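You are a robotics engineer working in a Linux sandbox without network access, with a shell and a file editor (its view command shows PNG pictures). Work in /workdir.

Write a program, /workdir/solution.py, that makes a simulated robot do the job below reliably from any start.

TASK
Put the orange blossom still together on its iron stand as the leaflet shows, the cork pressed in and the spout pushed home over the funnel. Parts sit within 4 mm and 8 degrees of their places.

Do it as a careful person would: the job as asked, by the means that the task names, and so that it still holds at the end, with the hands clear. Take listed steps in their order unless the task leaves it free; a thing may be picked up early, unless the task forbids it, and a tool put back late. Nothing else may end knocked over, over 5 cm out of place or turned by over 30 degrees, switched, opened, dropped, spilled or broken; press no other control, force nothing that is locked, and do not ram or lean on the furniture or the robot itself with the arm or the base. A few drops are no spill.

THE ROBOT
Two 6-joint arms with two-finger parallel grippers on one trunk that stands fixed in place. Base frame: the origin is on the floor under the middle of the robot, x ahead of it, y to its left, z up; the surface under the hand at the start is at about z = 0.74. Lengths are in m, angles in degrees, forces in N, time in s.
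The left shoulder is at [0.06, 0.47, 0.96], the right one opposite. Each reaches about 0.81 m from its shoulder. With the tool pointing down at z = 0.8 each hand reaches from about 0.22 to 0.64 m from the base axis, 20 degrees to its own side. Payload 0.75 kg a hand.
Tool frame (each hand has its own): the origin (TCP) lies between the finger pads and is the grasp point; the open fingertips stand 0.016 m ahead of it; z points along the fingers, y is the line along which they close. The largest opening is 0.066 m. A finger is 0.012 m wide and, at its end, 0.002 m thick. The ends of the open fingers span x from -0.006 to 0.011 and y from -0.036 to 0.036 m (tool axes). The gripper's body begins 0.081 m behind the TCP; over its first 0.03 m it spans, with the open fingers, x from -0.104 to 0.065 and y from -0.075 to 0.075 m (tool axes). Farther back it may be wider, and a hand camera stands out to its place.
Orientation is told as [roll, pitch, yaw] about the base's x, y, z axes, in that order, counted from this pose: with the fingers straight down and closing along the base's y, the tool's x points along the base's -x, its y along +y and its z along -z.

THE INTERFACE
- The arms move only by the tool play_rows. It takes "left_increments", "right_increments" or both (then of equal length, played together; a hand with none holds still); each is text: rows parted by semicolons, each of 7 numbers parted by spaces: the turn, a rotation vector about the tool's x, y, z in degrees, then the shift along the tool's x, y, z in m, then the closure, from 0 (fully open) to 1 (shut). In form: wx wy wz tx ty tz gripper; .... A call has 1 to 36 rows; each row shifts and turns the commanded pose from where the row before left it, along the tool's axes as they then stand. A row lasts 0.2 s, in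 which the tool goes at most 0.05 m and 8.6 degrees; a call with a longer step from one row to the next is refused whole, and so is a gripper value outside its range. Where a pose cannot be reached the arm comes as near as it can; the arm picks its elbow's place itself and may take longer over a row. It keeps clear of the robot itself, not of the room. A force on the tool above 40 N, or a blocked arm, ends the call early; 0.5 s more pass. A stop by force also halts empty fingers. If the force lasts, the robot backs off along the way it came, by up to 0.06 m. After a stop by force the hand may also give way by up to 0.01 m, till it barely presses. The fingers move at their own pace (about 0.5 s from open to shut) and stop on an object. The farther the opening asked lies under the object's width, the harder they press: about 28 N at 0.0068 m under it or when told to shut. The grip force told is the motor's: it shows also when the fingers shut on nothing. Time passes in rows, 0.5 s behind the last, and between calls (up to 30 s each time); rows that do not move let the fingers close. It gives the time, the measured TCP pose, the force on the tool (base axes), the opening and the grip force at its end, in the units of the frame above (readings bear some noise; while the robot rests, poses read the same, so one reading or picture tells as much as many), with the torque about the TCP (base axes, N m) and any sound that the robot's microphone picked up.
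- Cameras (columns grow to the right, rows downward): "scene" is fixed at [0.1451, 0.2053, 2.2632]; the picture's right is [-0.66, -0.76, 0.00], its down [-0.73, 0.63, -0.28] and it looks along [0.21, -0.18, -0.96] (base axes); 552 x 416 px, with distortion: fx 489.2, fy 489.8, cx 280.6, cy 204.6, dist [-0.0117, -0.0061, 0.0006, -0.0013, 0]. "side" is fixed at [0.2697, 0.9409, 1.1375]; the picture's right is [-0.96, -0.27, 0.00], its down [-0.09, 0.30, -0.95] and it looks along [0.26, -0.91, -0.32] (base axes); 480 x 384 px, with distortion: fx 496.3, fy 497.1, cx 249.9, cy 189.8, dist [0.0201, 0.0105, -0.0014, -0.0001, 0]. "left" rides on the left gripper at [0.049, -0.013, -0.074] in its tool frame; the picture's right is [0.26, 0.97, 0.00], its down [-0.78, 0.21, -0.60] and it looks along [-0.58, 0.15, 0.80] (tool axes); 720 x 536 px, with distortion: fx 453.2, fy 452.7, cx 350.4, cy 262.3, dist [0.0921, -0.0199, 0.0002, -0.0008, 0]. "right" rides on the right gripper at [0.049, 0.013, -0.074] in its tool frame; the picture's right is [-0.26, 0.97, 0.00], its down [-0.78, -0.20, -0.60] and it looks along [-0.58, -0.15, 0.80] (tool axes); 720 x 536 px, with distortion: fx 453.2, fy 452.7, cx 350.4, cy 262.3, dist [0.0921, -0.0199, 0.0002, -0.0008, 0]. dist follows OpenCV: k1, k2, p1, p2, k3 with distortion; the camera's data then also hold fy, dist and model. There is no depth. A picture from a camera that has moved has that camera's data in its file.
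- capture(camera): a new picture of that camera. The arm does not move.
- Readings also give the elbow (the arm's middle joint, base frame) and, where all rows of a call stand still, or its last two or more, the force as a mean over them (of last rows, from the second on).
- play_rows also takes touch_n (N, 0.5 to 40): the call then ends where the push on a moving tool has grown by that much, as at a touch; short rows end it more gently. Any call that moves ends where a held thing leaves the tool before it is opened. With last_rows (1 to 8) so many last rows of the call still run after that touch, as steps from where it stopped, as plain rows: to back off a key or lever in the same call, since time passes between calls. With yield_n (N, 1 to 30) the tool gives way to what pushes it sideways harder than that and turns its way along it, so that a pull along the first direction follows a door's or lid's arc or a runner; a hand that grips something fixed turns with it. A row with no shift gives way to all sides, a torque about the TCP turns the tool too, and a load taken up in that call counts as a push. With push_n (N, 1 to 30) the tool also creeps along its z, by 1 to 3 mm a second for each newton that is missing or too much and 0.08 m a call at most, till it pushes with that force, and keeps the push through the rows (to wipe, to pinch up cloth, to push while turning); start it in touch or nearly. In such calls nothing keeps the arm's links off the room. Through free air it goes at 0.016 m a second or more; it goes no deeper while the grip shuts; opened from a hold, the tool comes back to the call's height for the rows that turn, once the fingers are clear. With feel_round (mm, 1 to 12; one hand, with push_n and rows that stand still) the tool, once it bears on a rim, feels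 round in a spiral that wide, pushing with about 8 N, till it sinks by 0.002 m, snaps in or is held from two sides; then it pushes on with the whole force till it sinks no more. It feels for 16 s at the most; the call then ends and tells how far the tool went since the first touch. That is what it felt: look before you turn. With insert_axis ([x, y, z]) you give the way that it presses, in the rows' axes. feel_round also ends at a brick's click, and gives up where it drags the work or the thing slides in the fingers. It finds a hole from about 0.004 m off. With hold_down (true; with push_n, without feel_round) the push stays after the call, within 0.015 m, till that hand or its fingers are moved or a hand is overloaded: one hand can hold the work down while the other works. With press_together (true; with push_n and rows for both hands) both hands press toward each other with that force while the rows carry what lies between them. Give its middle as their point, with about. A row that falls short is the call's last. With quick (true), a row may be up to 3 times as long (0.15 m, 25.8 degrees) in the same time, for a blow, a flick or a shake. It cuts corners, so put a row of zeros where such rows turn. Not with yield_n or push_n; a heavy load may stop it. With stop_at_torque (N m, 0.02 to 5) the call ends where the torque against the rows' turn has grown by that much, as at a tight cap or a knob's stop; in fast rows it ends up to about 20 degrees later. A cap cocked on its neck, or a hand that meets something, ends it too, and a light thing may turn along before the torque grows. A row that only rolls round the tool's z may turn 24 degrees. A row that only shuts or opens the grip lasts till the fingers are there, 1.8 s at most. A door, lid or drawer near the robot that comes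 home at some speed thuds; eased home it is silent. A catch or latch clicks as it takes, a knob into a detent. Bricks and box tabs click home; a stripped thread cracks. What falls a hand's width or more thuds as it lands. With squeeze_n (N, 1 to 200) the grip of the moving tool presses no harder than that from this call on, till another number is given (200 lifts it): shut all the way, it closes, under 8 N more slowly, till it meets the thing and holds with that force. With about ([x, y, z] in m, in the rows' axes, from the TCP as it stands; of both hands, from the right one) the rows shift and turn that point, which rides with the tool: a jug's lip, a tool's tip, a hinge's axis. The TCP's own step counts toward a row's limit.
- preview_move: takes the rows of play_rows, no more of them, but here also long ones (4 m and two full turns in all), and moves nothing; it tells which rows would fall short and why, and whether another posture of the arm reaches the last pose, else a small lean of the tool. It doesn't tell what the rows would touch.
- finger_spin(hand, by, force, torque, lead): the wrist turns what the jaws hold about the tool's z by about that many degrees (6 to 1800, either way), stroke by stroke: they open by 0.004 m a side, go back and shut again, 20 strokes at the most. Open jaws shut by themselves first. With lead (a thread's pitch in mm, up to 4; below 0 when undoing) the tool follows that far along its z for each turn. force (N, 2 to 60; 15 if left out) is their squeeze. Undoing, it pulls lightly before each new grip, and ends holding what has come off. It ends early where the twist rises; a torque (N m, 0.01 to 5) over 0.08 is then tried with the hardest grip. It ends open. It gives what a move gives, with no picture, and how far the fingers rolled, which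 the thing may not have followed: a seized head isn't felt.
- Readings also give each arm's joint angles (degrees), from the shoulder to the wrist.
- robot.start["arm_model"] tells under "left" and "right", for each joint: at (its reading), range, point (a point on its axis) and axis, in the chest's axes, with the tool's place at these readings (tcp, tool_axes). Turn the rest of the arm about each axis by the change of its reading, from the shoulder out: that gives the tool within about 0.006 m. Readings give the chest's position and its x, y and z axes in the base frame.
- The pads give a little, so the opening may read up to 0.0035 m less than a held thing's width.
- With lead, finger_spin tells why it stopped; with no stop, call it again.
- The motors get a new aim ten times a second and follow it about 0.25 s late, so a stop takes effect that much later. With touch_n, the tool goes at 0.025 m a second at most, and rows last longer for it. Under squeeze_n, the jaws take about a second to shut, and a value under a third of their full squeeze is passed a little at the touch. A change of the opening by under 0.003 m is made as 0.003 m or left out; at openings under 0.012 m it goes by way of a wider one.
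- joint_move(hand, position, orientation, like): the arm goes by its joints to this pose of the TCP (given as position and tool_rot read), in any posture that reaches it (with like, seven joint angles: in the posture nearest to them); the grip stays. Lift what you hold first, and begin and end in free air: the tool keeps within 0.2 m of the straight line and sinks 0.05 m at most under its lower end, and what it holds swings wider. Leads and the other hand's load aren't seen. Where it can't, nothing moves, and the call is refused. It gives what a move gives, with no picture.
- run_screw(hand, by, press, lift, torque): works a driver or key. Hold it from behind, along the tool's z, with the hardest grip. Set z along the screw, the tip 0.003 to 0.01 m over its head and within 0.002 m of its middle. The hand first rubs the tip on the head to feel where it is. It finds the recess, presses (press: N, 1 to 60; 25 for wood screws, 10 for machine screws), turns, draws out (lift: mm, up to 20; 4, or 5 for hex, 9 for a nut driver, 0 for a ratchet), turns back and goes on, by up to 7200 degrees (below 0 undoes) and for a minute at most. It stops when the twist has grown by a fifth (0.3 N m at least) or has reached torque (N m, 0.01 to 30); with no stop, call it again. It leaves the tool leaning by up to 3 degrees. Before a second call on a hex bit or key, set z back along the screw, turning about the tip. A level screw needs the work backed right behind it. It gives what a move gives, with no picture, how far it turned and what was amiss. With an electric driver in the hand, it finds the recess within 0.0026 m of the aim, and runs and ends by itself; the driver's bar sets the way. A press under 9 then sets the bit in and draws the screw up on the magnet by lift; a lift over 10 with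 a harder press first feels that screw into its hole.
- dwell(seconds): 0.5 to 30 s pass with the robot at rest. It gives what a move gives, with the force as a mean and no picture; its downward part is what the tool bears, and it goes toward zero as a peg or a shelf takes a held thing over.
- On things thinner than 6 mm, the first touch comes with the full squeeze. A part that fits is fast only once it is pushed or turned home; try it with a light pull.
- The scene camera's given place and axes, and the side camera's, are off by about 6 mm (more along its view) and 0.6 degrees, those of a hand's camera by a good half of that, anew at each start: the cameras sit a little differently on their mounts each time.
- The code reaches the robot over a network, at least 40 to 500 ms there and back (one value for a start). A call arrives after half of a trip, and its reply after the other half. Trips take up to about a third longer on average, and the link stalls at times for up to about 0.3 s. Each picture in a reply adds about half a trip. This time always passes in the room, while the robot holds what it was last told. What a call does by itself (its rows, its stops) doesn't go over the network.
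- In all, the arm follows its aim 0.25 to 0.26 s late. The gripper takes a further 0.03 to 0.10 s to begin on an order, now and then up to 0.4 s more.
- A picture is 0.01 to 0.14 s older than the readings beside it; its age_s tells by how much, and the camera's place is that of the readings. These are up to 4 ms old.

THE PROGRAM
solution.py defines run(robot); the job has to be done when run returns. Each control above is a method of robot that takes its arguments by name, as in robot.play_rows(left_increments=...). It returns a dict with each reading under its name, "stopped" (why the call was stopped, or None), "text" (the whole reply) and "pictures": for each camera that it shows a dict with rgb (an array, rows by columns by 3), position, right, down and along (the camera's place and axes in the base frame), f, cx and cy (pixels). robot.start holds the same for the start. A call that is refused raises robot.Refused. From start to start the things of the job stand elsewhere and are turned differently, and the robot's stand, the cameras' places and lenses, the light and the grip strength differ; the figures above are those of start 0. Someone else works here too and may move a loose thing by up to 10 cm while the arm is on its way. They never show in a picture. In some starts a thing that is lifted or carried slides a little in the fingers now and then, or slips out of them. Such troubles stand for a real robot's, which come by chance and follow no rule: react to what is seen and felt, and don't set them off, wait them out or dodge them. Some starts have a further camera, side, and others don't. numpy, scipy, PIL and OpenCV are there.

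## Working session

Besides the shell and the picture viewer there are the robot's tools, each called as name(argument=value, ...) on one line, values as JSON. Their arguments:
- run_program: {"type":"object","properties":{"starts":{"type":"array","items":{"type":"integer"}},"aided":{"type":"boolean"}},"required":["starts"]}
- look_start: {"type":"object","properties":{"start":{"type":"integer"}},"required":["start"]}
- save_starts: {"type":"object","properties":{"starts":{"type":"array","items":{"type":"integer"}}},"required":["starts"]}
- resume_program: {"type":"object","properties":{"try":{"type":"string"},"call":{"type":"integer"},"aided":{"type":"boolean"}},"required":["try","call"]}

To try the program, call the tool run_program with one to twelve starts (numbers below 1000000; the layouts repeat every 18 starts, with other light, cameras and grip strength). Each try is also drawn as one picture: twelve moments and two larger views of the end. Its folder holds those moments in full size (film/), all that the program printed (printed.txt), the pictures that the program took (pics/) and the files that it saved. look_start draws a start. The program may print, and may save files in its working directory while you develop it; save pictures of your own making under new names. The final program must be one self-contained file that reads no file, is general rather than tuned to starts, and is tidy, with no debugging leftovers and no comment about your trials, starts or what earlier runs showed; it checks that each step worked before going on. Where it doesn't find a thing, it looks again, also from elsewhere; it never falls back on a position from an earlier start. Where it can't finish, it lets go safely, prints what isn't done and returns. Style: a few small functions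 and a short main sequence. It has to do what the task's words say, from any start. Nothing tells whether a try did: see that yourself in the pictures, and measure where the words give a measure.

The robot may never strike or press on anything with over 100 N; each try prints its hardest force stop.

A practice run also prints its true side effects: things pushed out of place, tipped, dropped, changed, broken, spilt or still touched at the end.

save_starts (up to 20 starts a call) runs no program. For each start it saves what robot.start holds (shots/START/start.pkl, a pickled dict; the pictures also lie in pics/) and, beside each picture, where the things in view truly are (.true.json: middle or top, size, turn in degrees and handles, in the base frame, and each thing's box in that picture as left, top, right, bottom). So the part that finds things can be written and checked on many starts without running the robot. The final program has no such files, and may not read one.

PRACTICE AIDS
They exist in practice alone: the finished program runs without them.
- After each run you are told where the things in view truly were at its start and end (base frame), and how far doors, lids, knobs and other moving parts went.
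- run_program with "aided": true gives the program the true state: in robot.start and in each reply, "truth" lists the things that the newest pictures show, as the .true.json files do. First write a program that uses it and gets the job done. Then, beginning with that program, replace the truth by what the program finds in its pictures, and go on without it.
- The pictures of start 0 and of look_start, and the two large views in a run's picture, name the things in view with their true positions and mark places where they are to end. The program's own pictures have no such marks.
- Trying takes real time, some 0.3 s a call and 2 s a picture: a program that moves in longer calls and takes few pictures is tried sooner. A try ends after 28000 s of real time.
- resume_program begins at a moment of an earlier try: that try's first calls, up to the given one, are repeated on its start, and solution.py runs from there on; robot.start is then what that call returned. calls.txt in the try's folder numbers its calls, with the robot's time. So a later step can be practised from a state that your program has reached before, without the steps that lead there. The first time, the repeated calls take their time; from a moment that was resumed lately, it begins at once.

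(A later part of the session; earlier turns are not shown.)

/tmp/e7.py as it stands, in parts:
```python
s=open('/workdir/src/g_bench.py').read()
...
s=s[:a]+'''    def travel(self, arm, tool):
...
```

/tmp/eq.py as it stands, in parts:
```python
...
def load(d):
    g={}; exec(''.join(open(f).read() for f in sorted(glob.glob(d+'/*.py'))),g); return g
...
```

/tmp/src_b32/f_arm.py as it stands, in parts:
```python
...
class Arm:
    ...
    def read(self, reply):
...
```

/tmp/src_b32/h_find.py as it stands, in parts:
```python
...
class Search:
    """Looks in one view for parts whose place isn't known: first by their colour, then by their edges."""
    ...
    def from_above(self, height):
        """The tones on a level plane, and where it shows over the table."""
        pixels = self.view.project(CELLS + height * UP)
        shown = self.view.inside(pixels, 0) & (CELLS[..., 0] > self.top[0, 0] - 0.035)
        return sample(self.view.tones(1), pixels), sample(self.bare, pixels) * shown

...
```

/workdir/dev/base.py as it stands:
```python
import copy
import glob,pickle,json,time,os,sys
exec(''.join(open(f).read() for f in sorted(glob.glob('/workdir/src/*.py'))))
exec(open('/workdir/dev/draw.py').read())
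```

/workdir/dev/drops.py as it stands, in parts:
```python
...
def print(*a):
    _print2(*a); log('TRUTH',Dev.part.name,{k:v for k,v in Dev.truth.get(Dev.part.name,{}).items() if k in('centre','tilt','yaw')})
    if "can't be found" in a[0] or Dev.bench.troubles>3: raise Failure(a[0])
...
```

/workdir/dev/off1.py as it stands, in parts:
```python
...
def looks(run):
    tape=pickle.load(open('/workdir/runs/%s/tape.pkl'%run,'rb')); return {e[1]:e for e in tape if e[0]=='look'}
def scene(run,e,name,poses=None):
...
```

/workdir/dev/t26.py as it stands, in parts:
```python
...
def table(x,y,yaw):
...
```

```bash
cd /workdir; ls runs/032_start119 runs/032_start119/pics | head -80; cat dev/off1.py; cat dev/t112.py; cat dev/mo.py
```

```text
runs/032_start119:
calls.txt
film
film.png
log.txt
o0005.jpg
o0007.jpg
o0009.jpg
o0012.jpg
o0014.jpg
o0016.jpg
o0019.jpg
o0021.jpg
o0024.jpg
o0026.jpg
o0029.jpg
o0031.jpg
o0033.jpg
o0036.jpg
o0038.jpg
o0040.jpg
o0043.jpg
o0045.jpg
o0047.jpg
o0049.jpg
o0052.jpg
o0054.jpg
o0056.jpg
o0058.jpg
pics
printed.txt
r0005.png
r0007.png
r0009.png
r0012.png
r0014.png
r0016.png
r0019.png
r0021.png
r0024.png
r0026.png
r0029.png
r0031.png
r0033.png
r0036.png
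r0038.png
r0040.png
r0043.png
r0045.png
r0047.png
r0049.png
r0052.png
r0054.png
r0056.png
r0058.png
snap_0058.pkl
solution.py
tape.pkl

runs/032_start119/pics:
000_left.json
000_left.png
000_right.json
000_right.png
000_scene.json
000_scene.png
000_side.json
000_side.png
001_left.json
001_left.png
002_right.json
002_right.png
006_left.json
006_left.png
009_left.json
009_left.png
012_left.json
012_left.png
016_right.json
016_right.png
exec(open('/workdir/dev/base.py').read())
def looks(run):
    tape=pickle.load(open('/workdir/runs/%s/tape.pkl'%run,'rb')); return {e[1]:e for e in tape if e[0]=='look'}
def scene(run,e,name,poses=None):
    _,call,arm,lens,parts,fingers,balls,pic=e[:8]; d=Doubt(); parts=poses or parts
    view=View(dict(pic,rgb=cv2.imread('/workdir/runs/%s/r%04d.png'%(run,call))[:,:,::-1]),Thing(d,None,lens,spread(0.7,0.15)))
    sc=[]
    for k,T in parts.items():
        if k!=name: p=Part(d,k); p.put(None,T,0); p.lost=False; sc.append(p)
    sc+=[Thing(d,None,T,0,Shape(finger(w))) for T,w in zip(fingers,(1,-1,1,-1))]+[Balls(balls)]
    p=Part(d,name); p.fallen=True
    return view,sc,p
exec(open('/workdir/dev/off1.py').read())
run='030_start104'; L=looks(run); ims=[]
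top=pickle.load(open('/workdir/runs/%s/snap_0063.pkl'%run,'rb'))['top']
cs=[c for c in L if c>16][int(sys.argv[1])::2]
for c in cs:
    view,sc,p=scene(run,L[c],'ring'); S=Search(view,sc,top); t=time.time()
    v=max(x[0] for x in S.votes(p)); t1=time.time()
    tr=sorted([x[0] for x in S.trials(p)])[::-1][:4]; t2=time.time()
    if tr and tr[0]>SURE: S.find([p])
    print(c,'vote %.2f %.1fs %.1fs'%(v,t1-t,t2-t1),np.round(tr,2),'' if p.lost else ((1000*p.middle()).round(),p.at[:3,2].round(2)),flush=True)
import sys,cv2,os,numpy as np
run,sc=sys.argv[1],float(sys.argv[2])
fs=['/workdir/runs/%s/%s'%(run,('r%04d.png'%int(c[1:]) if c[0]=='r' else 'o%04d.jpg'%int(c))) for c in sys.argv[3:]]
print('missing',[f[-9:] for f in fs if not os.path.exists(f)])
ims=[cv2.resize(cv2.imread(f),None,fx=sc,fy=sc,interpolation=cv2.INTER_AREA) for f in fs if os.path.exists(f)]
cols=min(len(ims),2 if sc>0.7 else 3 if sc>0.5 else 4)
ims+=[0*ims[0]]*(-len(ims)%cols)
cv2.imwrite('/workdir/v/m.png',np.vstack([np.hstack(ims[i:i+cols]) for i in range(0,len(ims),cols)]))
```

```bash
cd /workdir; cat src/g_bench.py
```

```text
# ---------------------------------------------------------------- the robot at its table

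FAR = 0.70                                             # the leaflet and the wall stand beyond this x
TRUNK = 0.19, 0.89                                     # the robot's own body fills the room behind this x, under this z
LEVERS = np.radians([0.6, 0.6, 0.45, 0.3, 0.3, 0.3])   # about how far a degree of each joint carries the hand


class Room:
    """What an arm has to keep clear of: trunk, table, the wall at its right, the parts and perhaps the other arm."""

    def __init__(self, bench, skip=(), arm=None):
        self.skins = [part.skin() for part in bench.parts.values() if part not in skip]
        self.tree = cKDTree(np.vstack(self.skins))
        self.floor, self.wall = TABLE + (0 if bench.surveyed else 0.12), bench.top[0, 1] - 0.13
        self.arm = arm and arm.claim()

    def around(self, places, radii):
        """The free distance round each ball."""
        free = np.minimum(self.tree.query(places, distance_upper_bound=0.1)[0], places[..., 2] - self.floor)
        free = np.minimum(free, np.minimum((places[..., ::2] - TRUNK).max(-1), places[..., 1] - self.wall))
        if self.arm is not None:
            gaps = cdist(places.reshape(-1, 3), self.arm[:, :3]) - self.arm[:, 3]
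            free = np.minimum(free, gaps.min(1).reshape(free.shape))
        return free - radii


def load_of(part, grip):
    """Points on a part, in the frame of the tool that holds it."""
    return apply(inv(grip), thinned(part.shape.skin, 0.02))


def length(corners):
    return abs(np.diff(corners, axis=0) * LEVERS).max(1).sum()


def strung(corners, pace, pause=0):
    """Postures along the corners, pace metres apart, pausing at each."""
    legs = [np.linspace(a, b, 2 + int(length([a, b]) / pace))[1:] for a, b in zip(corners, corners[1:])]
    return np.vstack([np.vstack([leg, *[leg[-1]] * pause]) for leg in legs])


class Route:
    """An arm's way to another posture: straight in its joints, or raised and drawn in at either end or both."""

    def __init__(self, room, arm, end):
        self.room, self.arm, self.start, self.end = room, arm, arm.joints.angles, end
        self.gap, self.load = max(arm.gap, arm.opening), arm.held and load_of(arm.held, arm.grip)
        places, radii, _ = arm.balls(np.array([self.start, end]), self.gap, self.load)
        self.least = min(0.012, room.around(places, radii).min() - 0.003)
        self.far = max(FAR, (places[..., 0] + radii).max())

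    def raised(self, angles):
        """This posture, and others in which the hand is higher and nearer to the shoulder."""
        side, tool = self.arm.side, links(self.arm.side, angles)[6]
        inward = unit((shoulder(side) - tool[:3, 3]) * (1, 1, 0))
        shifts = np.c_[*grid((0, 0.04, 0.08, 0.13, 0.19, 0.26), (0, 0.07, 0.15))][1:] @ (UP, inward)
        return [angles, *np.clip(joints_for(side, shifted(tool, shifts)), LOWEST, HIGHEST)]

    def cost(self, *ends):
        """The length of a straight piece, and more where it is tight or strains the shoulder."""
        arm, path = self.arm, strung(ends, 0.015)
        places, radii, _ = arm.balls(path, self.gap, self.load)
        free = self.room.around(places, radii).min(1)
        if free.min() < self.least - 0.006:
            return np.inf
        beyond = np.maximum((places[..., 0] + radii).max(1) - self.far, 0)
        cost = length(ends) + 4 * (np.maximum(0.04 - free, 0) + beyond).sum() + 200 * max(self.least - free.min(), 0)
        if arm.held:
            middles = (links(arm.side, path)[:, 6] @ inv(arm.grip))[:, :3, 3]
            cost += 0.1 * np.maximum(0.8 - arm.reserve(path, WEIGHTS.get(arm.held.name, 0), middles), 0).sum()
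        return cost

    def corners(self):
        """The postures at which the cheapest way bends, with its start and end."""
        start, end = self.start, self.end
        firsts = [(0 if first is start else self.cost(start, first), first) for first in self.raised(start)]
        lasts = [(0 if last is end else self.cost(last, end), last) for last in self.raised(end)]
        ways = [(up + down, first, last) for up, first in firsts for down, last in lasts]
        cheapest, corners = np.inf, None
        for ends, first, last in sorted(ways, key=lambda way: way[0] + length(way[1:])):
            if ends + length([first, last]) >= cheapest:
                break
            if (cost := ends + self.cost(first, last)) < cheapest:
                cheapest, corners = cost, np.array([start, first, last, end])
        if corners is None:
            raise Trouble(f"the {self.arm.name} arm has no free way")
        return corners[[True, (corners[1] != corners[0]).any(), True, (corners[3] != corners[2]).any()]]


class Bench:
    """The robot, and all that it knows of its arms and the things before it."""

    def __init__(self, robot):
        self.robot, self.doubt, self.surveyed, self.snapped, self.troubles = robot, Doubt(), False, False, 0
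        self.top, self.berth = free_top(robot.start["pictures"]["scene"]), None   # the berth is the stand's chosen pose
        self.arms = [Arm(self.doubt, name, side, robot.start) for name, side in (("left", 1), ("right", -1))]
        self.parts = {name: Part(self.doubt, name) for name in KINDS}

    def other(self, arm):
        return self.arms[arm is self.arms[0]]

    def whim(self, count):
        """Chance numbers to add to costs, so that a step that went wrong is tried in another way."""
        return min(self.troubles, 3) * CHANCE.random(count)

    def play(self, paths):
        """Runs the arms along paths of joint angles, one row for each."""
        commands = in_short_steps([arm.aim for arm in paths], [arm.commands(path) for arm, path in paths.items()])
        for first in range(0, len(commands[0]), 36):
            aims = {arm: arm.aim for arm in paths}
            rows = {arm.name + "_increments": arm.rows(poses[first:first + 36]) for arm, poses in zip(paths, commands)}
            try:
                reply = self.robot.play_rows(**rows)
            except self.robot.Refused as why:
                for arm in paths:
                    arm.aim = aims[arm]
                raise Trouble(f"a move was refused ({why})") from why
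            self.snapped |= "snap" in str(reply.get("heard"))
            for arm in self.arms:
                arm.read(reply)
            cut_short = reply["stopped"] or next((key for key in reply if "out of reach" in key), None)
            if cut_short:
                for arm in paths:
                    self.regain(arm)
                raise Trouble(f"the arm stopped ({cut_short})")

    def regain(self, arm):
        """Tells an arm outright to rest where it is, since a stop leaves its command unknown."""
        arm.sag = arm.free_sag
        angles = arm.joints.read + arm.sag
        arm.aim = links(arm.side, angles)[6]
        turned = Rotation.from_matrix(arm.aim[:3, :3] @ DOWNWARD).as_euler("xyz", degrees=True)
        try:
            arm.read(self.robot.joint_move(hand=arm.name, position=arm.aim[:3, 3].tolist(), orientation=turned.tolist(),
                                           like=np.insert(angles, 2, 0).tolist()))
        except self.robot.Refused:
            arm.aim = links(arm.side, arm.joints.read)[6]

    def follow(self, paths):
        """Runs the arms along paths and learns how far their joints sag under what they bear."""
        before = {arm: arm.joints.read for arm in paths}
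        self.play(paths)
        for arm in paths:
            arm.learn(arm.joints.read - before[arm])

    def move(self, tools, pace=0.004, within=0.001, tries=1):
        """Takes arms straight to their poses, by pace metres a row; further tries make up for what is missing."""
        for _ in range(tries):
            count = int(max(arm.distance(tool) for arm, tool in tools.items()) / pace) + 1
            self.follow({arm: arm.line(tool, count) for arm, tool in tools.items()})
            if all(arm.distance(tool) < within for arm, tool in tools.items()):
                return

    def relax(self, arm):
        """Stops an arm from pressing on anything: it is commanded as it last was in free air."""
        arm.sag = arm.free_sag
        self.play({arm: [arm.joints.angles] * 3})

    def grip(self, arm, opening):
        arm.opening = min(opening, WIDEST)
        self.play({arm: [arm.joints.angles] * 4})

    def travel(self, arm, tool):
        """Goes to a pose by the shortest way that keeps well clear of everything."""
        corners = Route(Room(self, [arm.held], self.other(arm)), arm, arm.solve(tool)).corners()
        self.follow({arm: strung(corners, 0.025 if arm.held else 0.035, pause=2)})
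        arm.free_sag = arm.sag

    def park(self, arm):
        home = pose((0.32, 0.47 * arm.side, 1.1)) @ pointing(0, 10)
        if norm(change(arm.tool.at, home)[:3]) > 0.04:
            self.travel(arm, home)

    def viewpoint(self, arm, point, reach, steepness, shun=(), seek=()):
        """A tool pose that shows a point from about that far and steeply, along a sought and no shunned bearing."""
        bearing, slope, far, spin = grid(range(-135, 136, 15), range(10, 81, 10),
                                         reach * np.array([.8, 1, 1.25, 1.6, 2]), range(-90, 91, 30))
        sight = arm.lens.local @ frame((0, -0.2, 1))
        sight = frame(sight[:3, 2], p=sight[:3, 3])
        eyes = pose(point) @ pointing(bearing, 90 - slope, spin) @ mm(0, 0, -1000 * far)
        angles = arm.solve(eyes @ inv(sight))
        cost = abs(slope - steepness) / 25 + 2.5 * abs(np.log(far / reach)) + abs(spin) / 120
        cost += abs((angles - arm.joints.angles) * LEVERS).max(1) / 2 + np.maximum(15 - arm.leeway(angles), 0) / 15
        cost += sum(np.maximum(60 - abs(wrap(bearing - b)), 0) / 25 for b in shun) + 0.6 * self.whim(len(cost))
        cost += sum(abs(wrap(bearing - b)) / 15 for b in seek)
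        chosen = [i for i in np.argsort(cost) if arm.leeway(angles[i]) > 2][:400]
        room = Room(self, [], self.other(arm))
        places, radii, _ = arm.balls(angles[chosen], WIDEST)
        free = (room.around(places, radii).min(1) > 0.035) & ((places[..., 0] + radii).max(1) < FAR)
        lines = point + unit(eyes[chosen, :3, 3] - point)[:, None] * np.linspace(0.11, 0.8 * reach, 8)[:, None]
        cost = cost[chosen] + np.maximum(0.04 - room.around(lines, 0).min(1), 0) / 0.015
        if not free.any():
            raise Trouble(f"the {arm.name} camera has no free view")
        best = np.array(chosen)[free][cost[free].argmin()]
        return eyes[best] @ inv(sight), bearing[best]

    def watch(self, arm, point, reach, steepness, shun=(), seek=()):
        """Takes the camera to look at a point; gives the bearing along which it looks."""
        tool, bearing = self.viewpoint(arm, point, reach, steepness, shun, seek)
        arm.opening = WIDEST
        self.travel(arm, tool)
        return bearing

    def scenery(self, arm):
        """All that may show in the arm's camera."""
        parts = [part for part in self.parts.values() if not part.lost]
        bulk = Balls(np.vstack([self.other(arm).bulk(), arm.knuckles()]))
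        return [*parts, *self.arms[0].fingers, *self.arms[1].fingers, bulk]

    def look(self, arm, least=FAIR):
        """Fits the known things in a new picture, the plainest first, and looks for lost ones; gives the parts seen."""
        view = View(self.robot.capture(camera=arm.name)["pictures"][arm.name], arm.lens)
        scenery = self.scenery(arm)
        for thing in (*self.parts.values(), self.arms[0].pad, self.arms[1].pad):
            thing.loosen(spread(0.1, (0.05, 0.05, 0)))
        shown = {thing: Edges(view, thing, scenery, 7) for thing in scenery[:-1] if thing not in arm.fingers}
        scores = {thing: track(view, thing, scenery, FAIR if isinstance(thing, Part) else SURE)
                  for thing in sorted(shown, key=lambda t: -shown[t].weights.sum())
                  if shown[thing].length > (70 if shown[thing].share > 0.12 else 250)}
        bearing = [part.parent for part in self.parts.values()]
        for thing, score in scores.items():
            if thing.parent is None and thing not in bearing and score < FAIR and shown[thing].share > 0.5:
                thing.lost = True
        lost = [part for part in self.parts.values() if part.lost]
        for _, group in itertools.groupby(sorted(lost, key=rank), rank):
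            Search(view, self.scenery(arm), self.top).find(group)
        self.hook(arm, view, scores, shown, lost)
        return [part for part in self.parts.values() if not part.lost and (part in lost or scores.get(part, 0) > least)]

    def hook(self, *a): pass

    def calibrate(self, arm):
        """Finds how the camera sits on the hand, from the open fingers in its picture."""
        view = View(self.robot.capture(camera=arm.name)["pictures"][arm.name], arm.lens)
        jaws = [Prism(*(apply(jaw.local, end) for end in jaw.shape.prisms[0][:2]), HAND) for jaw in arm.fingers]
        track(view, Thing(self.doubt, arm.tool, shape=Shape(*jaws)), [])
```

```bash
cd /workdir; python3 dev/mo.py 032_start119 0.6 12 14 26 36 56 58; grep -i -n "lid\|bottle" runs/032_start119/printed.txt | head; ls shots | tr '\n' ' '
```

```text
missing []
0 1 10 11 12 13 14 15 16 17 2 3 4 5 6 7 8 9 
```

View /workdir/v/m.png

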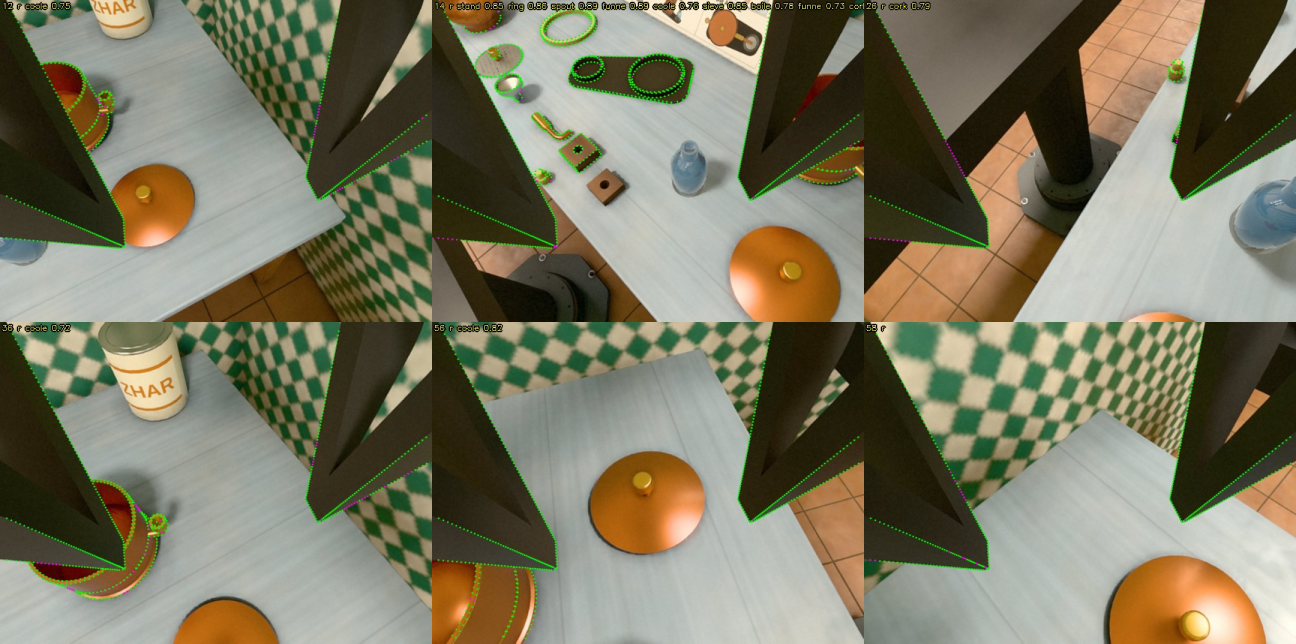

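View /workdir/runs/032_start119/pics/000_scene.png

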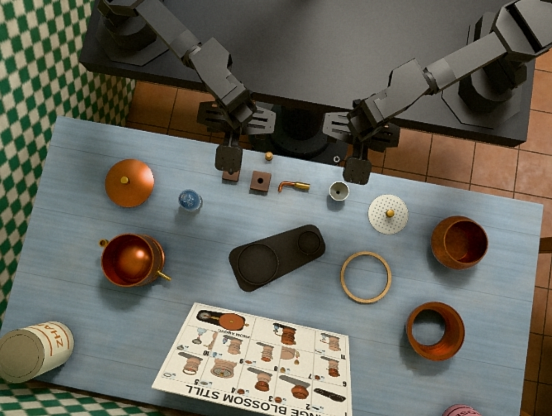

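```bash
cd /workdir; cat src/e_view.py; sed -n 1,60p src/a_head.py; cat dev/base.py
```

```text
# ---------------------------------------------------------------- fitting shapes to pictures

FAIR, SURE = 0.4, 0.58   # the least agreement of edges on which a thing counts as seen again, or as found afresh
CHANCE = np.random.default_rng(0)


def tones(rgb):
    """Redness, warmth and darkness of colours."""
    r, g, b = np.moveaxis(rgb, -1, 0)
    y = (r + g) / 2
    return np.stack([(r - g) / (r + g + 20), (y - b) / (y + b + 20), -np.log((r + g + b) / 3 + 12) / 2], -1)


def sample(image, pixels):
    pixels = np.float32(pixels)
    return cv2.remap(image, pixels[..., 0], pixels[..., 1], cv2.INTER_LINEAR, borderMode=cv2.BORDER_REPLICATE)


class View:
    """A picture without distortion, and the lens that took it."""

    def __init__(self, picture, lens):
        self.lens, self.blurred = lens, {}
        K = np.array([[picture["f"], 0, picture["cx"]], [0, picture.get("fy", picture["f"]), picture["cy"]], [0, 0, 1]])
        distortion, self.size = np.array(picture.get("dist", np.zeros(5)), float), picture["rgb"].shape[1::-1]
        self.K = cv2.getOptimalNewCameraMatrix(K, distortion, self.size, 0)[0]
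        maps = cv2.initUndistortRectifyMap(K, distortion, None, self.K, self.size, cv2.CV_32FC1)
        rgb = cv2.remap(np.float32(picture["rgb"]), *maps, cv2.INTER_CUBIC, borderMode=cv2.BORDER_REPLICATE)
        self.rgb = np.maximum(cv2.GaussianBlur(rgb, (0, 0), 0.6), 0)

    @property
    def eye(self):
        return self.lens.at[:3, 3]

    def tones(self, blur):
        if blur not in self.blurred:
            self.blurred[blur] = cv2.GaussianBlur(tones(self.rgb), (0, 0), blur)
        return self.blurred[blur]

    def project(self, points):
        p = apply(inv(self.lens.at), points) @ self.K.T
        return p[..., :2] / np.maximum(p[..., 2:], 1e-3)

    def rays(self, pixels):
        return unit(np.c_[pixels, np.ones(len(pixels))] @ np.linalg.inv(self.K).T) @ self.lens.at[:3, :3].T

    def inside(self, pixels, margin=8):
        return ((pixels > margin) & (pixels + 1 + margin < self.size)).all(-1)

    def cast(self, things, pixels):
        """Distance and material of the nearest of the things at each pixel."""
        eye, rays = self.eye, self.rays(pixels)
        far, stuff = np.array([thing.cast(eye, rays) for thing in things]).swapaxes(0, 1)
        nearest = stuff[far.argmin(0), np.arange(len(pixels))]
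        return far.min(0), np.where(np.isfinite(far.min(0)), nearest, BACKGROUND).astype(int)


class Edges:
    """Points on the edges of a thing that a view should show, with the step of tones due at each."""

    def __init__(self, view, thing, others=(), apart=4):
        self.view, self.thing = view, thing
        eye = apply(inv(thing.at), view.eye)
        self.local = thing.shape.edges(eye, max(1, round(1000 * apart * norm(thing.shape.middle - eye) / view.K[0, 0])))
        whole = len(self.local)
        self.local = self.local[view.inside(view.project(self.points()))]
        proud = self.points() + 0.0003 * self.turned(6)
        everything = [thing, *(other for other in others if other is not thing)]
        depths = np.linalg.norm(proud - view.eye, axis=1)
        self.local = self.local[view.cast(everything, view.project(proud))[0] > depths - 0.0005]
        pixels, normals = self.pixels()
        before, after = view.cast(everything, np.vstack([pixels - normals, pixels + normals]))[1].reshape(2, -1)
        usable = (np.maximum(before, after) != BACKGROUND) & (np.maximum(before, after) != UNKNOWN)
        self.local, self.due = self.local[usable], (LOOKS[after] - LOOKS[before])[usable]
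        self.weights = np.minimum(np.linalg.norm(self.due, axis=1) + 0.15, 0.6)
        self.length, self.share = apart * len(self.local), len(self.local) / max(whole, 1)

    def turned(self, column):
        return self.local[:, column:column + 3] @ self.thing.at[:3, :3].T

    def points(self):
        return apply(self.thing.at, self.local[:, :3])

    def pixels(self):
        """Where the points fall in the picture, and the edges' normals there."""
        points = self.points()
        pixels = self.view.project(points)
        along = unit(self.view.project(points + 1e-4 * self.turned(3)) - pixels)
        return pixels, np.c_[along[:, 1], -along[:, 0]]

    def merit(self, step):
        """How well steps of tones (points x trials x 3) match those that are due, from 0 to 1."""
        size = np.linalg.norm(self.due, axis=1)[:, None]
        matched = np.clip(np.einsum("nkc,nc->nk", step, unit(self.due)) / (0.6 * size + 1e-6), 0, 1)
        contrast, known = (step * step).sum(2), np.minimum(size / 0.18, 1)
        return known * matched + (1 - known) * 0.8 * contrast / (contrast + 0.05 ** 2)

    def search(self, reach):
        """For each point, the steps of colour within reach pixels across its edge: where, and how fitting."""
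        pixels, normals = self.pixels()
        steps = np.arange(-reach - 2, reach + 3)
        lines = pixels[:, None] + steps[:, None] * normals[:, None]
        along = np.c_[-normals[:, 1], normals[:, 0]][:, None]
        rgb = sum(sample(self.view.rgb, lines + d * along) for d in (-1.5, 0, 1.5)) / 3
        slope = np.linalg.norm(rgb[:, 2:] - rgb[:, :-2], axis=2)
        a, b, c = slope[:, :-2], slope[:, 1:-1], slope[:, 2:]
        offset = steps[2:-2] + np.clip((a - c) / (2 * (a - 2 * b + c) - 1e-6), -.5, .5)
        tone = tones(rgb)
        merit = self.merit(tone[:, 4:] - tone[:, :-4]) * (b >= a) * (b > c) * b / (b + 3)
        return pixels[:, None] + offset[..., None] * normals[:, None], merit

    def pulls(self, places, merit, width):
        """Each point's distance (pixels) to the steps found near it, and the trust in that."""
        pixels, normals = self.pixels()
        gaps = np.einsum("nkc,nc->nk", places - pixels[:, None], normals)
        weights = merit ** 2 * np.exp(-0.5 * (gaps / width) ** 2)
        total = weights.sum(1)
        return (weights * gaps).sum(1) / (total + 1e-9), total / (total + 0.1)

    def shifts(self, reach, count):
        """The best few shifts (pixels) that lay the points on fitting steps of colour, and their scores."""
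        pixels, normals = self.pixels()
        blur = max(1, round(reach / 16))
        line = np.arange(-reach, reach + 1e-6, 1.5 * blur)
        trials = np.c_[*grid(line, line)]
        before, after = (sample(self.view.tones(blur), pixels[:, None] + trials + d * blur * normals[:, None])
                         for d in (-1.5, 1.5))
        score = np.float32(self.weights @ self.merit(after - before) / self.weights.sum())
        peaks = np.flatnonzero(score >= cv2.dilate(score.reshape(len(line), -1), np.ones((5, 5), np.uint8)).ravel())
        return [(score[i], trials[i]) for i in peaks[np.argsort(-score[peaks])[:count]]]

    def slopes(self):
        """How each state of the filter moves each point across its edge, in pixels."""
        lens, points = self.view.lens, self.points()
        x, y, z = apply(inv(lens.at), points).T
        n = self.pixels()[1] * np.diag(self.view.K)[:2]
        push = (np.c_[n, -(n[:, 0] * x + n[:, 1] * y) / z] / z[:, None]) @ lens.at[:3, :3].T
        twist = np.cross(self.turned(0), push)
        if self.thing.round:
            twist -= np.outer(twist @ self.thing.at[:3, 2], self.thing.at[:3, 2])
        return (np.c_[push, twist] @ self.thing.slopes()
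                - np.c_[push, np.cross(points - lens.at[:3, 3], push)] @ lens.slopes())

    def vagueness(self):
        """By how many pixels the points may lie off."""
        J = self.slopes()
        return float(np.sqrt(np.percentile(((J @ self.thing.doubt.P) * J).sum(1), 90)))

    def agreement(self):
        """The share of the edges that the picture bears out."""
        return float(self.weights @ self.pulls(*self.search(3), 1.2)[1] / self.weights.sum()) if self.length else 0.0


def refine(view, thing, others, widest, shift=None, start=0):
    """Corrects all poses till the thing's edges lie on those in the picture; gives their agreement."""
    doubt = thing.doubt
    moved, P = np.zeros(len(doubt.P)) + start, doubt.P

    def pull(edges, gaps, weights):
        J = edges.slopes()
        A = (J.T * weights) @ J
        after = np.linalg.solve(np.eye(len(moved)) + doubt.P @ A, doubt.P)
        step = after @ (J.T @ (weights * gaps) + A @ moved) - moved
        doubt.correct(step)
        moved[:] += step
        return (after + after.T) / 2

    for width in [w for w in (11, 7, 4.5, 3, 1.8, 1.1) if w <= max(widest, 1.8)]:
        edges = Edges(view, thing, others, max(4, 1.5 * width))
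        if shift is not None:
            pull(edges, edges.pixels()[1] @ shift, np.full(len(edges.local), 0.02))
            edges, shift = Edges(view, thing, others, max(4, 1.5 * width)), None
        if len(edges.local) < 4:
            return 0.0
        steps = edges.search(int(2 * width + 1))
        for _ in range(3):
            gaps, trust = edges.pulls(*steps, width)
            P = pull(edges, gaps, trust / (width + 0.7) ** 2)
    surprise = moved @ np.linalg.solve(doubt.P + 1e-12 * np.eye(len(moved)), moved)
    doubt.P = P
    return edges.agreement() - 0.004 * max(0, surprise - 25)


def fits(view, thing, others, start=0):
    """Fits of a thing from where it stands and from the best shifts: the agreement of each, and the poses after it."""
    edges, doubt = Edges(view, thing, others, 7), thing.doubt
    if edges.length:
        vague, before = edges.vagueness(), doubt.save()
        shifts = edges.shifts(min(2.5 * vague, 70), 2) if vague > 4 else []
        for widest, shift in [(min(2.5 * vague, 11), None), *((7, shift) for _, shift in shifts)]:
            doubt.restore(before)
            yield refine(view, thing, others, widest, shift, start), doubt.save()


def far_fits(view, thing, others):
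    """Fits of a thing that may have shifted unseen: from where it stands, and from chance poses if it is vague."""
    doubt = thing.doubt
    thing.loosen(thing.freedom())
    vague, before = Edges(view, thing, others, 7).vagueness(), doubt.save()
    starts = CHANCE.multivariate_normal(np.zeros(len(doubt.P)), doubt.P, 10, check_valid="ignore", method="eigh")
    for start in [0 * starts[0], *starts[:len(starts) * (vague > 25)]]:
        doubt.restore(before)
        doubt.correct(start)
        yield from fits(view, thing, others, start)


def track(view, thing, others, least=FAIR):
    """Fits a thing that should be about where it is thought to be; gives the agreement of the best fit."""
    doubt = thing.doubt
    before = doubt.save()
    score, after = max(fits(view, thing, others), key=lambda fit: fit[0], default=(0, None))
    if score < SURE and after and isinstance(thing, Part):
        doubt.restore(before)
        better = (fit for fit in far_fits(view, thing, others) if fit[0] > max(score, FAIR) + SURE - FAIR)
        score, after = max(better, key=lambda fit: fit[0], default=(score, after))
    doubt.restore(after if score > least else before)
    return score
"""Puts the orange blossom still together on its iron stand, in the leaflet's order.

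The parts are found by fitting their shapes to the hands' pictures; one filter keeps all poses, the arms' own
errors included. The stand is slid to where both arms reach it. Then one hand brings each part to its seat while
the other one watches. Every step is checked, and tried again in another way if it went wrong.
"""
import itertools
from collections import namedtuple

import cv2
import numpy as np
from scipy.spatial import ConvexHull, cKDTree
from scipy.spatial.distance import cdist
from scipy.spatial.transform import Rotation

TABLE = 0.74
UP = np.array([0.0, 0.0, 1.0])


class Trouble(Exception):
    """A step did not go as it should."""


class Failure(Exception):
    """A step went wrong too often to try it again."""


# ---------------------------------------------------------------- poses (4 x 4 matrices; m, degrees)

def unit(v):
    v = np.asarray(v, float)
    return v / (np.linalg.norm(v, axis=-1, keepdims=True) + 1e-12)


def norm(v):
    return float(np.linalg.norm(v))


def wrap(degrees):
    return (degrees + 180) % 360 - 180


def pose(p=(0, 0, 0), R=np.eye(3)):
    """A pose, or an array of them."""
    T = np.zeros(np.broadcast_shapes(np.shape(p)[:-1], R.shape[:-2]) + (4, 4))
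    T[..., :3, :3], T[..., :3, 3], T[..., 3, 3] = R, p, 1
    return T


def turn(axis, degrees):
    """The pose that turns about the x, y or z axis (0, 1, 2)."""
    c, s = np.cos(np.radians(degrees)), np.sin(np.radians(degrees))
    i, j = (axis + 1) % 3, (axis + 2) % 3
    T = pose(np.zeros(np.shape(degrees) + (3,)))
    T[..., i, i], T[..., i, j], T[..., j, i], T[..., j, j] = c, -s, s, c
    return T


def inv(T):
    return np.linalg.inv(T)
import copy
import glob,pickle,json,time,os,sys
exec(''.join(open(f).read() for f in sorted(glob.glob('/workdir/src/*.py'))))
exec(open('/workdir/dev/draw.py').read())
```

```bash
cd /workdir; cat src/b_shape.py | sed -n 1,40p; cat src/c1_parts.py
```

```text
# ---------------------------------------------------------------- shapes

BACKGROUND, COPPER, BRASS, CORK, WOOD, IRON, TIN, GLASS, HAND, UNKNOWN = range(10)
# How each material differs from the table in redness, warmth and darkness: just across its outline, and all over.
LOOKS = np.array([[0, 0, 0], [.28, .46, 0], [.14, .44, 0], [.15, .31, 0], [.21, .28, .15],
                  [.04, .08, .6], [.05, .1, 0], [-.03, -.05, .03], [.03, .06, .65], [0, 0, 0]])
FILLS = np.array([[0, 0, .03], [.34, .66, .45], [.2, .57, .3], [.16, .35, .1], [.23, .34, .4],
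                  [.12, .29, .8], [.06, .12, .08], [-.08, -.09, .2]])
Lathe = namedtuple("Lathe", "profile stuff at")
Prism = namedtuple("Prism", "bottom top stuff")


def lathe(profile, stuff, at=(0, 0, 0), axis=(0, 0, 1)):
    """A turned piece; its profile (radius, height in mm) runs outward, up and back in."""
    return Lathe(np.array(profile, float) / 1000, stuff, frame(axis, p=np.array(at) / 1000))


def band(radius, height, thick):
    ring = [(radius - 1, height - thick / 2), (radius + .3, height - thick / 2), (radius + .3, height + thick / 2),
            (radius - 1, height + thick / 2)]
    return lathe(ring, BRASS)


def pipe(points, radius, stuff):
    """A bent tube through the points (mm)."""
    points = np.array(points, float)
    return [lathe([(radius, -.3), (radius, norm(b - a) + .3)], stuff, a, b - a) for a, b in zip(points, points[1:])]


def prism(outline, low, high, stuff):
    """A convex slab over an anticlockwise outline (mm)."""
    bottom, top = (np.c_[outline, np.full(len(outline), z)] / 1000 for z in (low, high))
    return Prism(bottom, top, stuff)


def rounded(corners, radius):
    """The outline that runs round anticlockwise corners at a distance."""
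    corners = np.array(corners, float)
    outward = [heading(b - a) - 90 for a, b in zip(np.roll(corners, 1, 0), corners)]


# ---------------------------------------------------------------- the things on the table (mm)

# Grips are tool poses in a part's frame, on a place of the given width. Rests are the ways in which it
# can lie on the table, the usual one first. Its seat is its pose on its support, reached from the entry.
Kind = namedtuple("Kind", "shape rests grips width support seat entry", defaults=[None] * 5)
PAD = mm(3, 0, 8)
SEATS = (-60, 90)
CUP = (-86.2, 0, 80)


def grips(radius, heights, tilts, back=0, inward=0, rise=0):
    """Grips all round a part's axis that close along its radius, and rise by so many mm for each degree of tilt."""
    around, height, tilt, way, spin = grid(range(0, 360, 10), heights, tilts, (90, -90) if radius else (90,), (0, 180))
    ahead = np.sign(radius * way) * (tilt / 26) ** 3   # a leaning finger overlaps a wall behind its tip
    pinch = turn(2, around) @ mm(radius, ahead, height + rise * tilt) @ turn(1, inward)
    return pinch @ pointing(way, tilt, spin) @ mm(0, 0, -back) @ inv(PAD)


def sleeve_grips():
    side, roll, tilt, spin = grid((90, -90), (-30, -15, 0, 15, 30), range(-30, 61, 10), (0, 180))
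    return mm(24, 0, 0) @ turn(0, side + roll) @ pointing(180, tilt, spin) @ mm(0, 0, -4) @ inv(PAD)


def knob(low, high, top, stuff):
    head = [(0, high), (10.7, high), (10.7, top - 1.5), (9.2, top), (0, top)]
    return lathe([(7, low), (7, high)], stuff), lathe(head, BRASS)


def seat_ring(x, outer, inner):
    profile = [(outer + .5, 4.4), (outer, 4.4), (outer, 16.8), (inner, 16.8), (inner - 2.2, 11.8), (inner - 2.2, 4.4),
               (inner - 2.7, 4.4)]
    return lathe(profile, IRON, (x, 0, 0))


def block(half, height):
    square = half * np.array([(-1, -1), (1, -1), (1, 1), (-1, 1)])
    hole = [(8, height), (8, height + .1), (7.9, height + .1), (7.9, height)]
    return Shape(prism(square, 0, height, WOOD), lathe(hole, WOOD))


UPRIGHT = pose()
STEEP = (20, 30, 40, 50, 60)
KINDS = {
    "stand": Kind(
        Shape(prism(rounded([(-100.5, -33.9), (100.5, -17.5), (100.5, 17.5), (-100.5, 33.9)], 29.5), 0, 4.4, IRON),
              seat_ring(SEATS[0], 56.1, 53.1), seat_ring(SEATS[1], 33.5, 31)),
        [UPRIGHT], np.vstack([mm(x, 0, 0) @ grips(r, [16.5], STEEP) for x, r in zip(SEATS, (54, 32))]), 5),
    "boiler": Kind(
        Shape(lathe([(0, 0), (47.9, 0), (47.9, 14), (58.4, 25), (68.4, 39.5), (70.5, 54.8), (65.3, 71.5), (56.3, 83.6),
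                     (56.1, 100), (52.9, 100), (52.9, 90)], COPPER)),
        [UPRIGHT], grips(54.5, [91], STEEP, rise=0.1), 3.2, "stand", mm(SEATS[0], 0, 4.9), mm(0, 0, 12)),
    "pan": Kind(
        Shape(lathe([(48.3, 0), (50, 0), (50, 12), (59, 12), (64.7, 22), (64.7, 64.4), (72.7, 65), (72.7, 73),
                     (72, 73), (70.2, 69), (61, 69), (61, 16), (48.2, 16), (48.2, 0), (48.3, 0)], COPPER),
              band(64.7, 45.9, 2.5)),
        [UPRIGHT], grips(66.85, [67], (0, 10, 20, 30), -16, 15), 12.4, "boiler", mm(0, 0, 88), mm(0, 0, 12)),
    "sieve": Kind(
        Shape(lathe([(0, 0), (55.4, 0), (55.4, 3.4), (0, 3.4)], TIN), *knob(3.4, 16.7, 31, BRASS)),
        [UPRIGHT], grips(0, [26], (0, 10, 20, 25, 30, 35)), 21.4, "pan", mm(0, 0, 16), mm(0, 0, 57)),
    "ring": Kind(
        Shape(lathe([(61, 0), (68, 0), (68, 10), (60.2, 10), (60.2, 0), (61, 0)], CORK)),
        [UPRIGHT], grips(64.1, [14.5], STEEP), 7.8, "pan", mm(0, 0, 69), mm(0, 0, 4)),
    "cooler": Kind(
        Shape(lathe([(0, 0), (57.1, 0), (58.3, 5.6), (58.3, 16.9), (68.9, 16.9), (68.9, 21.5), (66.1, 24.1),
                     (66.1, 105), (62.9, 105), (62.9, 30)], COPPER),
              band(66.1, 50.1, 2),
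              lathe([(8.8, 64), (8.8, 70), (4.7, 70), (4.7, 104), (3.7, 106), (0, 106)], BRASS,
                    at=(0, 0, 31.9), axis=(1, 0, 0)),
              *pipe([(-65, 0, 47), (-80.2, 0, 47), (-84.4, 0, 48.8), (-86.2, 0, 53), (-86.2, 0, 61)], 5.9, BRASS),
              lathe([(5.9, -20), (10.4, -15), (10.4, 0), (7.3, 0), (7.3, -15), (0, -15)], BRASS, CUP)),
        [UPRIGHT], grips(64.5, [86], STEEP, rise=0.2), 3.2, "pan", mm(0, 0, 62.1), mm(0, 0, 17)),
    "cork": Kind(
        Shape(lathe([(0, 0), (5.8, 0), (7, 3.5), (7, 11.4), (11, 11.4), (11, 27), (0, 27)], CORK)),
        [mm(0, 0, 27) @ turn(0, 180), mm(0, 0, 11) @ turn(1, 90) @ mm(0, 0, -16)],
        grips(0, [15, 19], (30, 45, 60, 75, 90, 105, 120, 128, 135, 143, 150), 3), 22,
        "cooler", mm(*CUP) @ mm(0, 0, -10.2), mm(0, 0, 10.2)),
    "lid": Kind(
        Shape(lathe([(0, 0), (58.8, 0), (58.8, 7.1), (68, 7.1), (68, 8.8), (46, 17.4), (20, 22), (0, 24)], COPPER),
              *knob(23, 35.6, 50, COPPER)),
        [UPRIGHT], grips(0, [45], (10, *STEEP)), 21.2, "cooler", mm(0, 0, 98), mm(0, 0, 7)),
    "bottle": Kind(
        Shape(lathe([(0, 0), (26.8, 0), (26.8, 59.8), (21.8, 73.7), (11.4, 83.6), (11.4, 104), (7.8, 104),
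                     (7.8, 83.6)], GLASS)),
        [UPRIGHT, mm(0, 0, 26.8) @ turn(1, 90) @ mm(0, 0, -50)], grips(0, [94], range(10, 81, 10)), 22.8,
        "stand", mm(SEATS[1], 0, 4.9), mm(0, 0, 12)),
    "funnel": Kind(
        Shape(lathe([(0, 0), (5.6, 0), (7, 4.1), (7, 12.7), (25.5, 35.7), (25.5, 46), (24.2, 46), (24.2, 37),
                     (4.8, 19.7)], TIN),
              lathe([(4.8, 19), (4.8, 19.7), (0, 19.7)], GLASS)),   # the throat shows what lies under it
        [UPRIGHT, mm(0, 0, 18.8) @ turn(1, 62) @ mm(0, 0, -28)], grips(0, [41], range(10, 81, 10)), 51,
        "bottle", mm(0, 0, 86), mm(0, 0, 18)),
    "spout": Kind(
        Shape(lathe([(0, 30), (6.5, 30), (6.5, 0), (8.5, 0), (8.5, 36.6), (5, 43)], BRASS, axis=(1, 0, 0)),
              *pipe([(43, 0, 0), (65.4, 0, 0), (70.8, 0, -1.1), (75.5, 0, -4.2), (78.6, 0, -8.8), (79.7, 0, -14.3)],
                    5, COPPER),
              lathe([(5, 14.3), (5, 27), (0, 27)], COPPER, (79.7, 0, 0), (0, 0, -1))),
        [mm(0, 0, 8.2) @ turn(0, side) @ mm(-43, 0, 5) for side in (90, -90)], sleeve_grips(), 17,
        "cooler", mm(70, 0, 31.9), mm(36, 0, 0)),
    "cork block": Kind(block(22, 18), [UPRIGHT]),
    "funnel block": Kind(block(25, 22), [UPRIGHT]),
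}
ORDER = ("boiler", "pan", "sieve", "ring", "cooler", "cork", "lid", "bottle", "funnel", "spout")
LEFT_OF_STILL = ORDER[-3:]
STACKED = ("pan", "sieve", "ring", "cooler", "lid")
BLOCKS = ("cork block", "funnel block")
OBLONG = ("stand", "spout", *BLOCKS)
WEIGHTS = {"cooler": 4.5, "boiler": 2.5, "pan": 2.2}   # N; the others are light
```

```bash
cd /workdir; export OMP_NUM_THREADS=1 OPENBLAS_NUM_THREADS=1; cat > dev/t113.py <<'EOF'
exec(open('/workdir/dev/off1.py').read())
run='032_start119'; L=looks(run)
top=pickle.load(open('/workdir/runs/%s/snap_0058.pkl'%run,'rb'))['top']
print(top)
for c in L:
    view,sc,p=scene(run,L[c],'lid'); p.fallen=False
    sc=[s for s in sc if not isinstance(s,Part) or s.name not in ('bottle',)]
    S=Search(view,sc,top)
    tone,bare=S.from_above(0)
    allc=tone[bare>0.5]
    bl=tone[(bare > 0.5) & (tone[..., 0] < 0) & (tone[..., 1] < -0.01)]
    print(c,L[c][2],'table',S.table.round(3),len(bl),len(allc),'median all',np.median(allc,0).round(3),flush=True)
EOF
python3 dev/t113.py
```

```text
[[ 0.337 -0.635]
 [ 0.728  0.707]]
5 left table [-0.044 -0.034 -2.547] 5115 7154 median all [-0.04  -0.029 -2.506]
7 left table [-0.047 -0.034 -2.575] 11821 14961 median all [-0.044 -0.03  -2.575]
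9 left table [-0.05  -0.036 -2.517] 11350 15014 median all [-0.046 -0.03  -2.516]
12 right table [-0.136 -0.115 -2.327] 113 14064 median all [-0.023  0.017 -2.476]
14 right table [-0.108 -0.093 -2.345] 290 18244 median all [-0.013  0.018 -2.597]
16 right table [-0.111 -0.087 -2.35 ] 333 16434 median all [-0.011  0.021 -2.585]
19 left table [-0.05  -0.036 -2.567] 4148 4551 median all [-0.049 -0.034 -2.564]
21 left table [-0.047 -0.036 -2.581] 2468 2977 median all [-0.044 -0.032 -2.574]
24 right table [0. 0. 0.] 0 3516 median all [-0.015  0.015 -2.631]
26 right table [-0.134 -0.12  -2.311] 258 3253 median all [-0.014  0.016 -2.625]
29 left table [-0.049 -0.036 -2.508] 8223 9663 median all [-0.047 -0.034 -2.494]
31 left table [-0.046 -0.03  -2.528] 7960 9524 median all [-0.044 -0.027 -2.526]
33 left table [-0.045 -0.031 -2.574] 8110 11617 median all [-0.04  -0.024 -2.575]
36 right table [0. 0. 0.] 0 11169 median all [-0.023  0.019 -2.492]
38 right table [-0.1   -0.082 -2.329] 175 10730 median all [-0.018  0.023 -2.472]
40 right table [0. 0. 0.] 0 11045 median all [-0.01   0.027 -2.578]
43 left table [-0.047 -0.032 -2.556] 6487 10065 median all [-0.04  -0.023 -2.561]
45 left table [-0.046 -0.032 -2.541] 6926 7813 median all [-0.046 -0.031 -2.536]
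47 left table [-0.041 -0.03  -2.627] 4935 6885 median all [-0.037 -0.025 -2.598]
49 left table [-0.045 -0.034 -2.554] 3480 4650 median all [-0.04  -0.027 -2.529]
52 right table [-0.103 -0.081 -2.33 ] 64 10446 median all [-0.007  0.029 -2.595]
54 right table [-0.094 -0.078 -2.356] 361 9019 median all [-0.023  0.016 -2.471]
56 right table [0. 0. 0.] 0 9583 median all [-0.025  0.018 -2.456]
58 right table [0. 0. 0.] 0 5802 median all [-0.022  0.02  -2.549]
```

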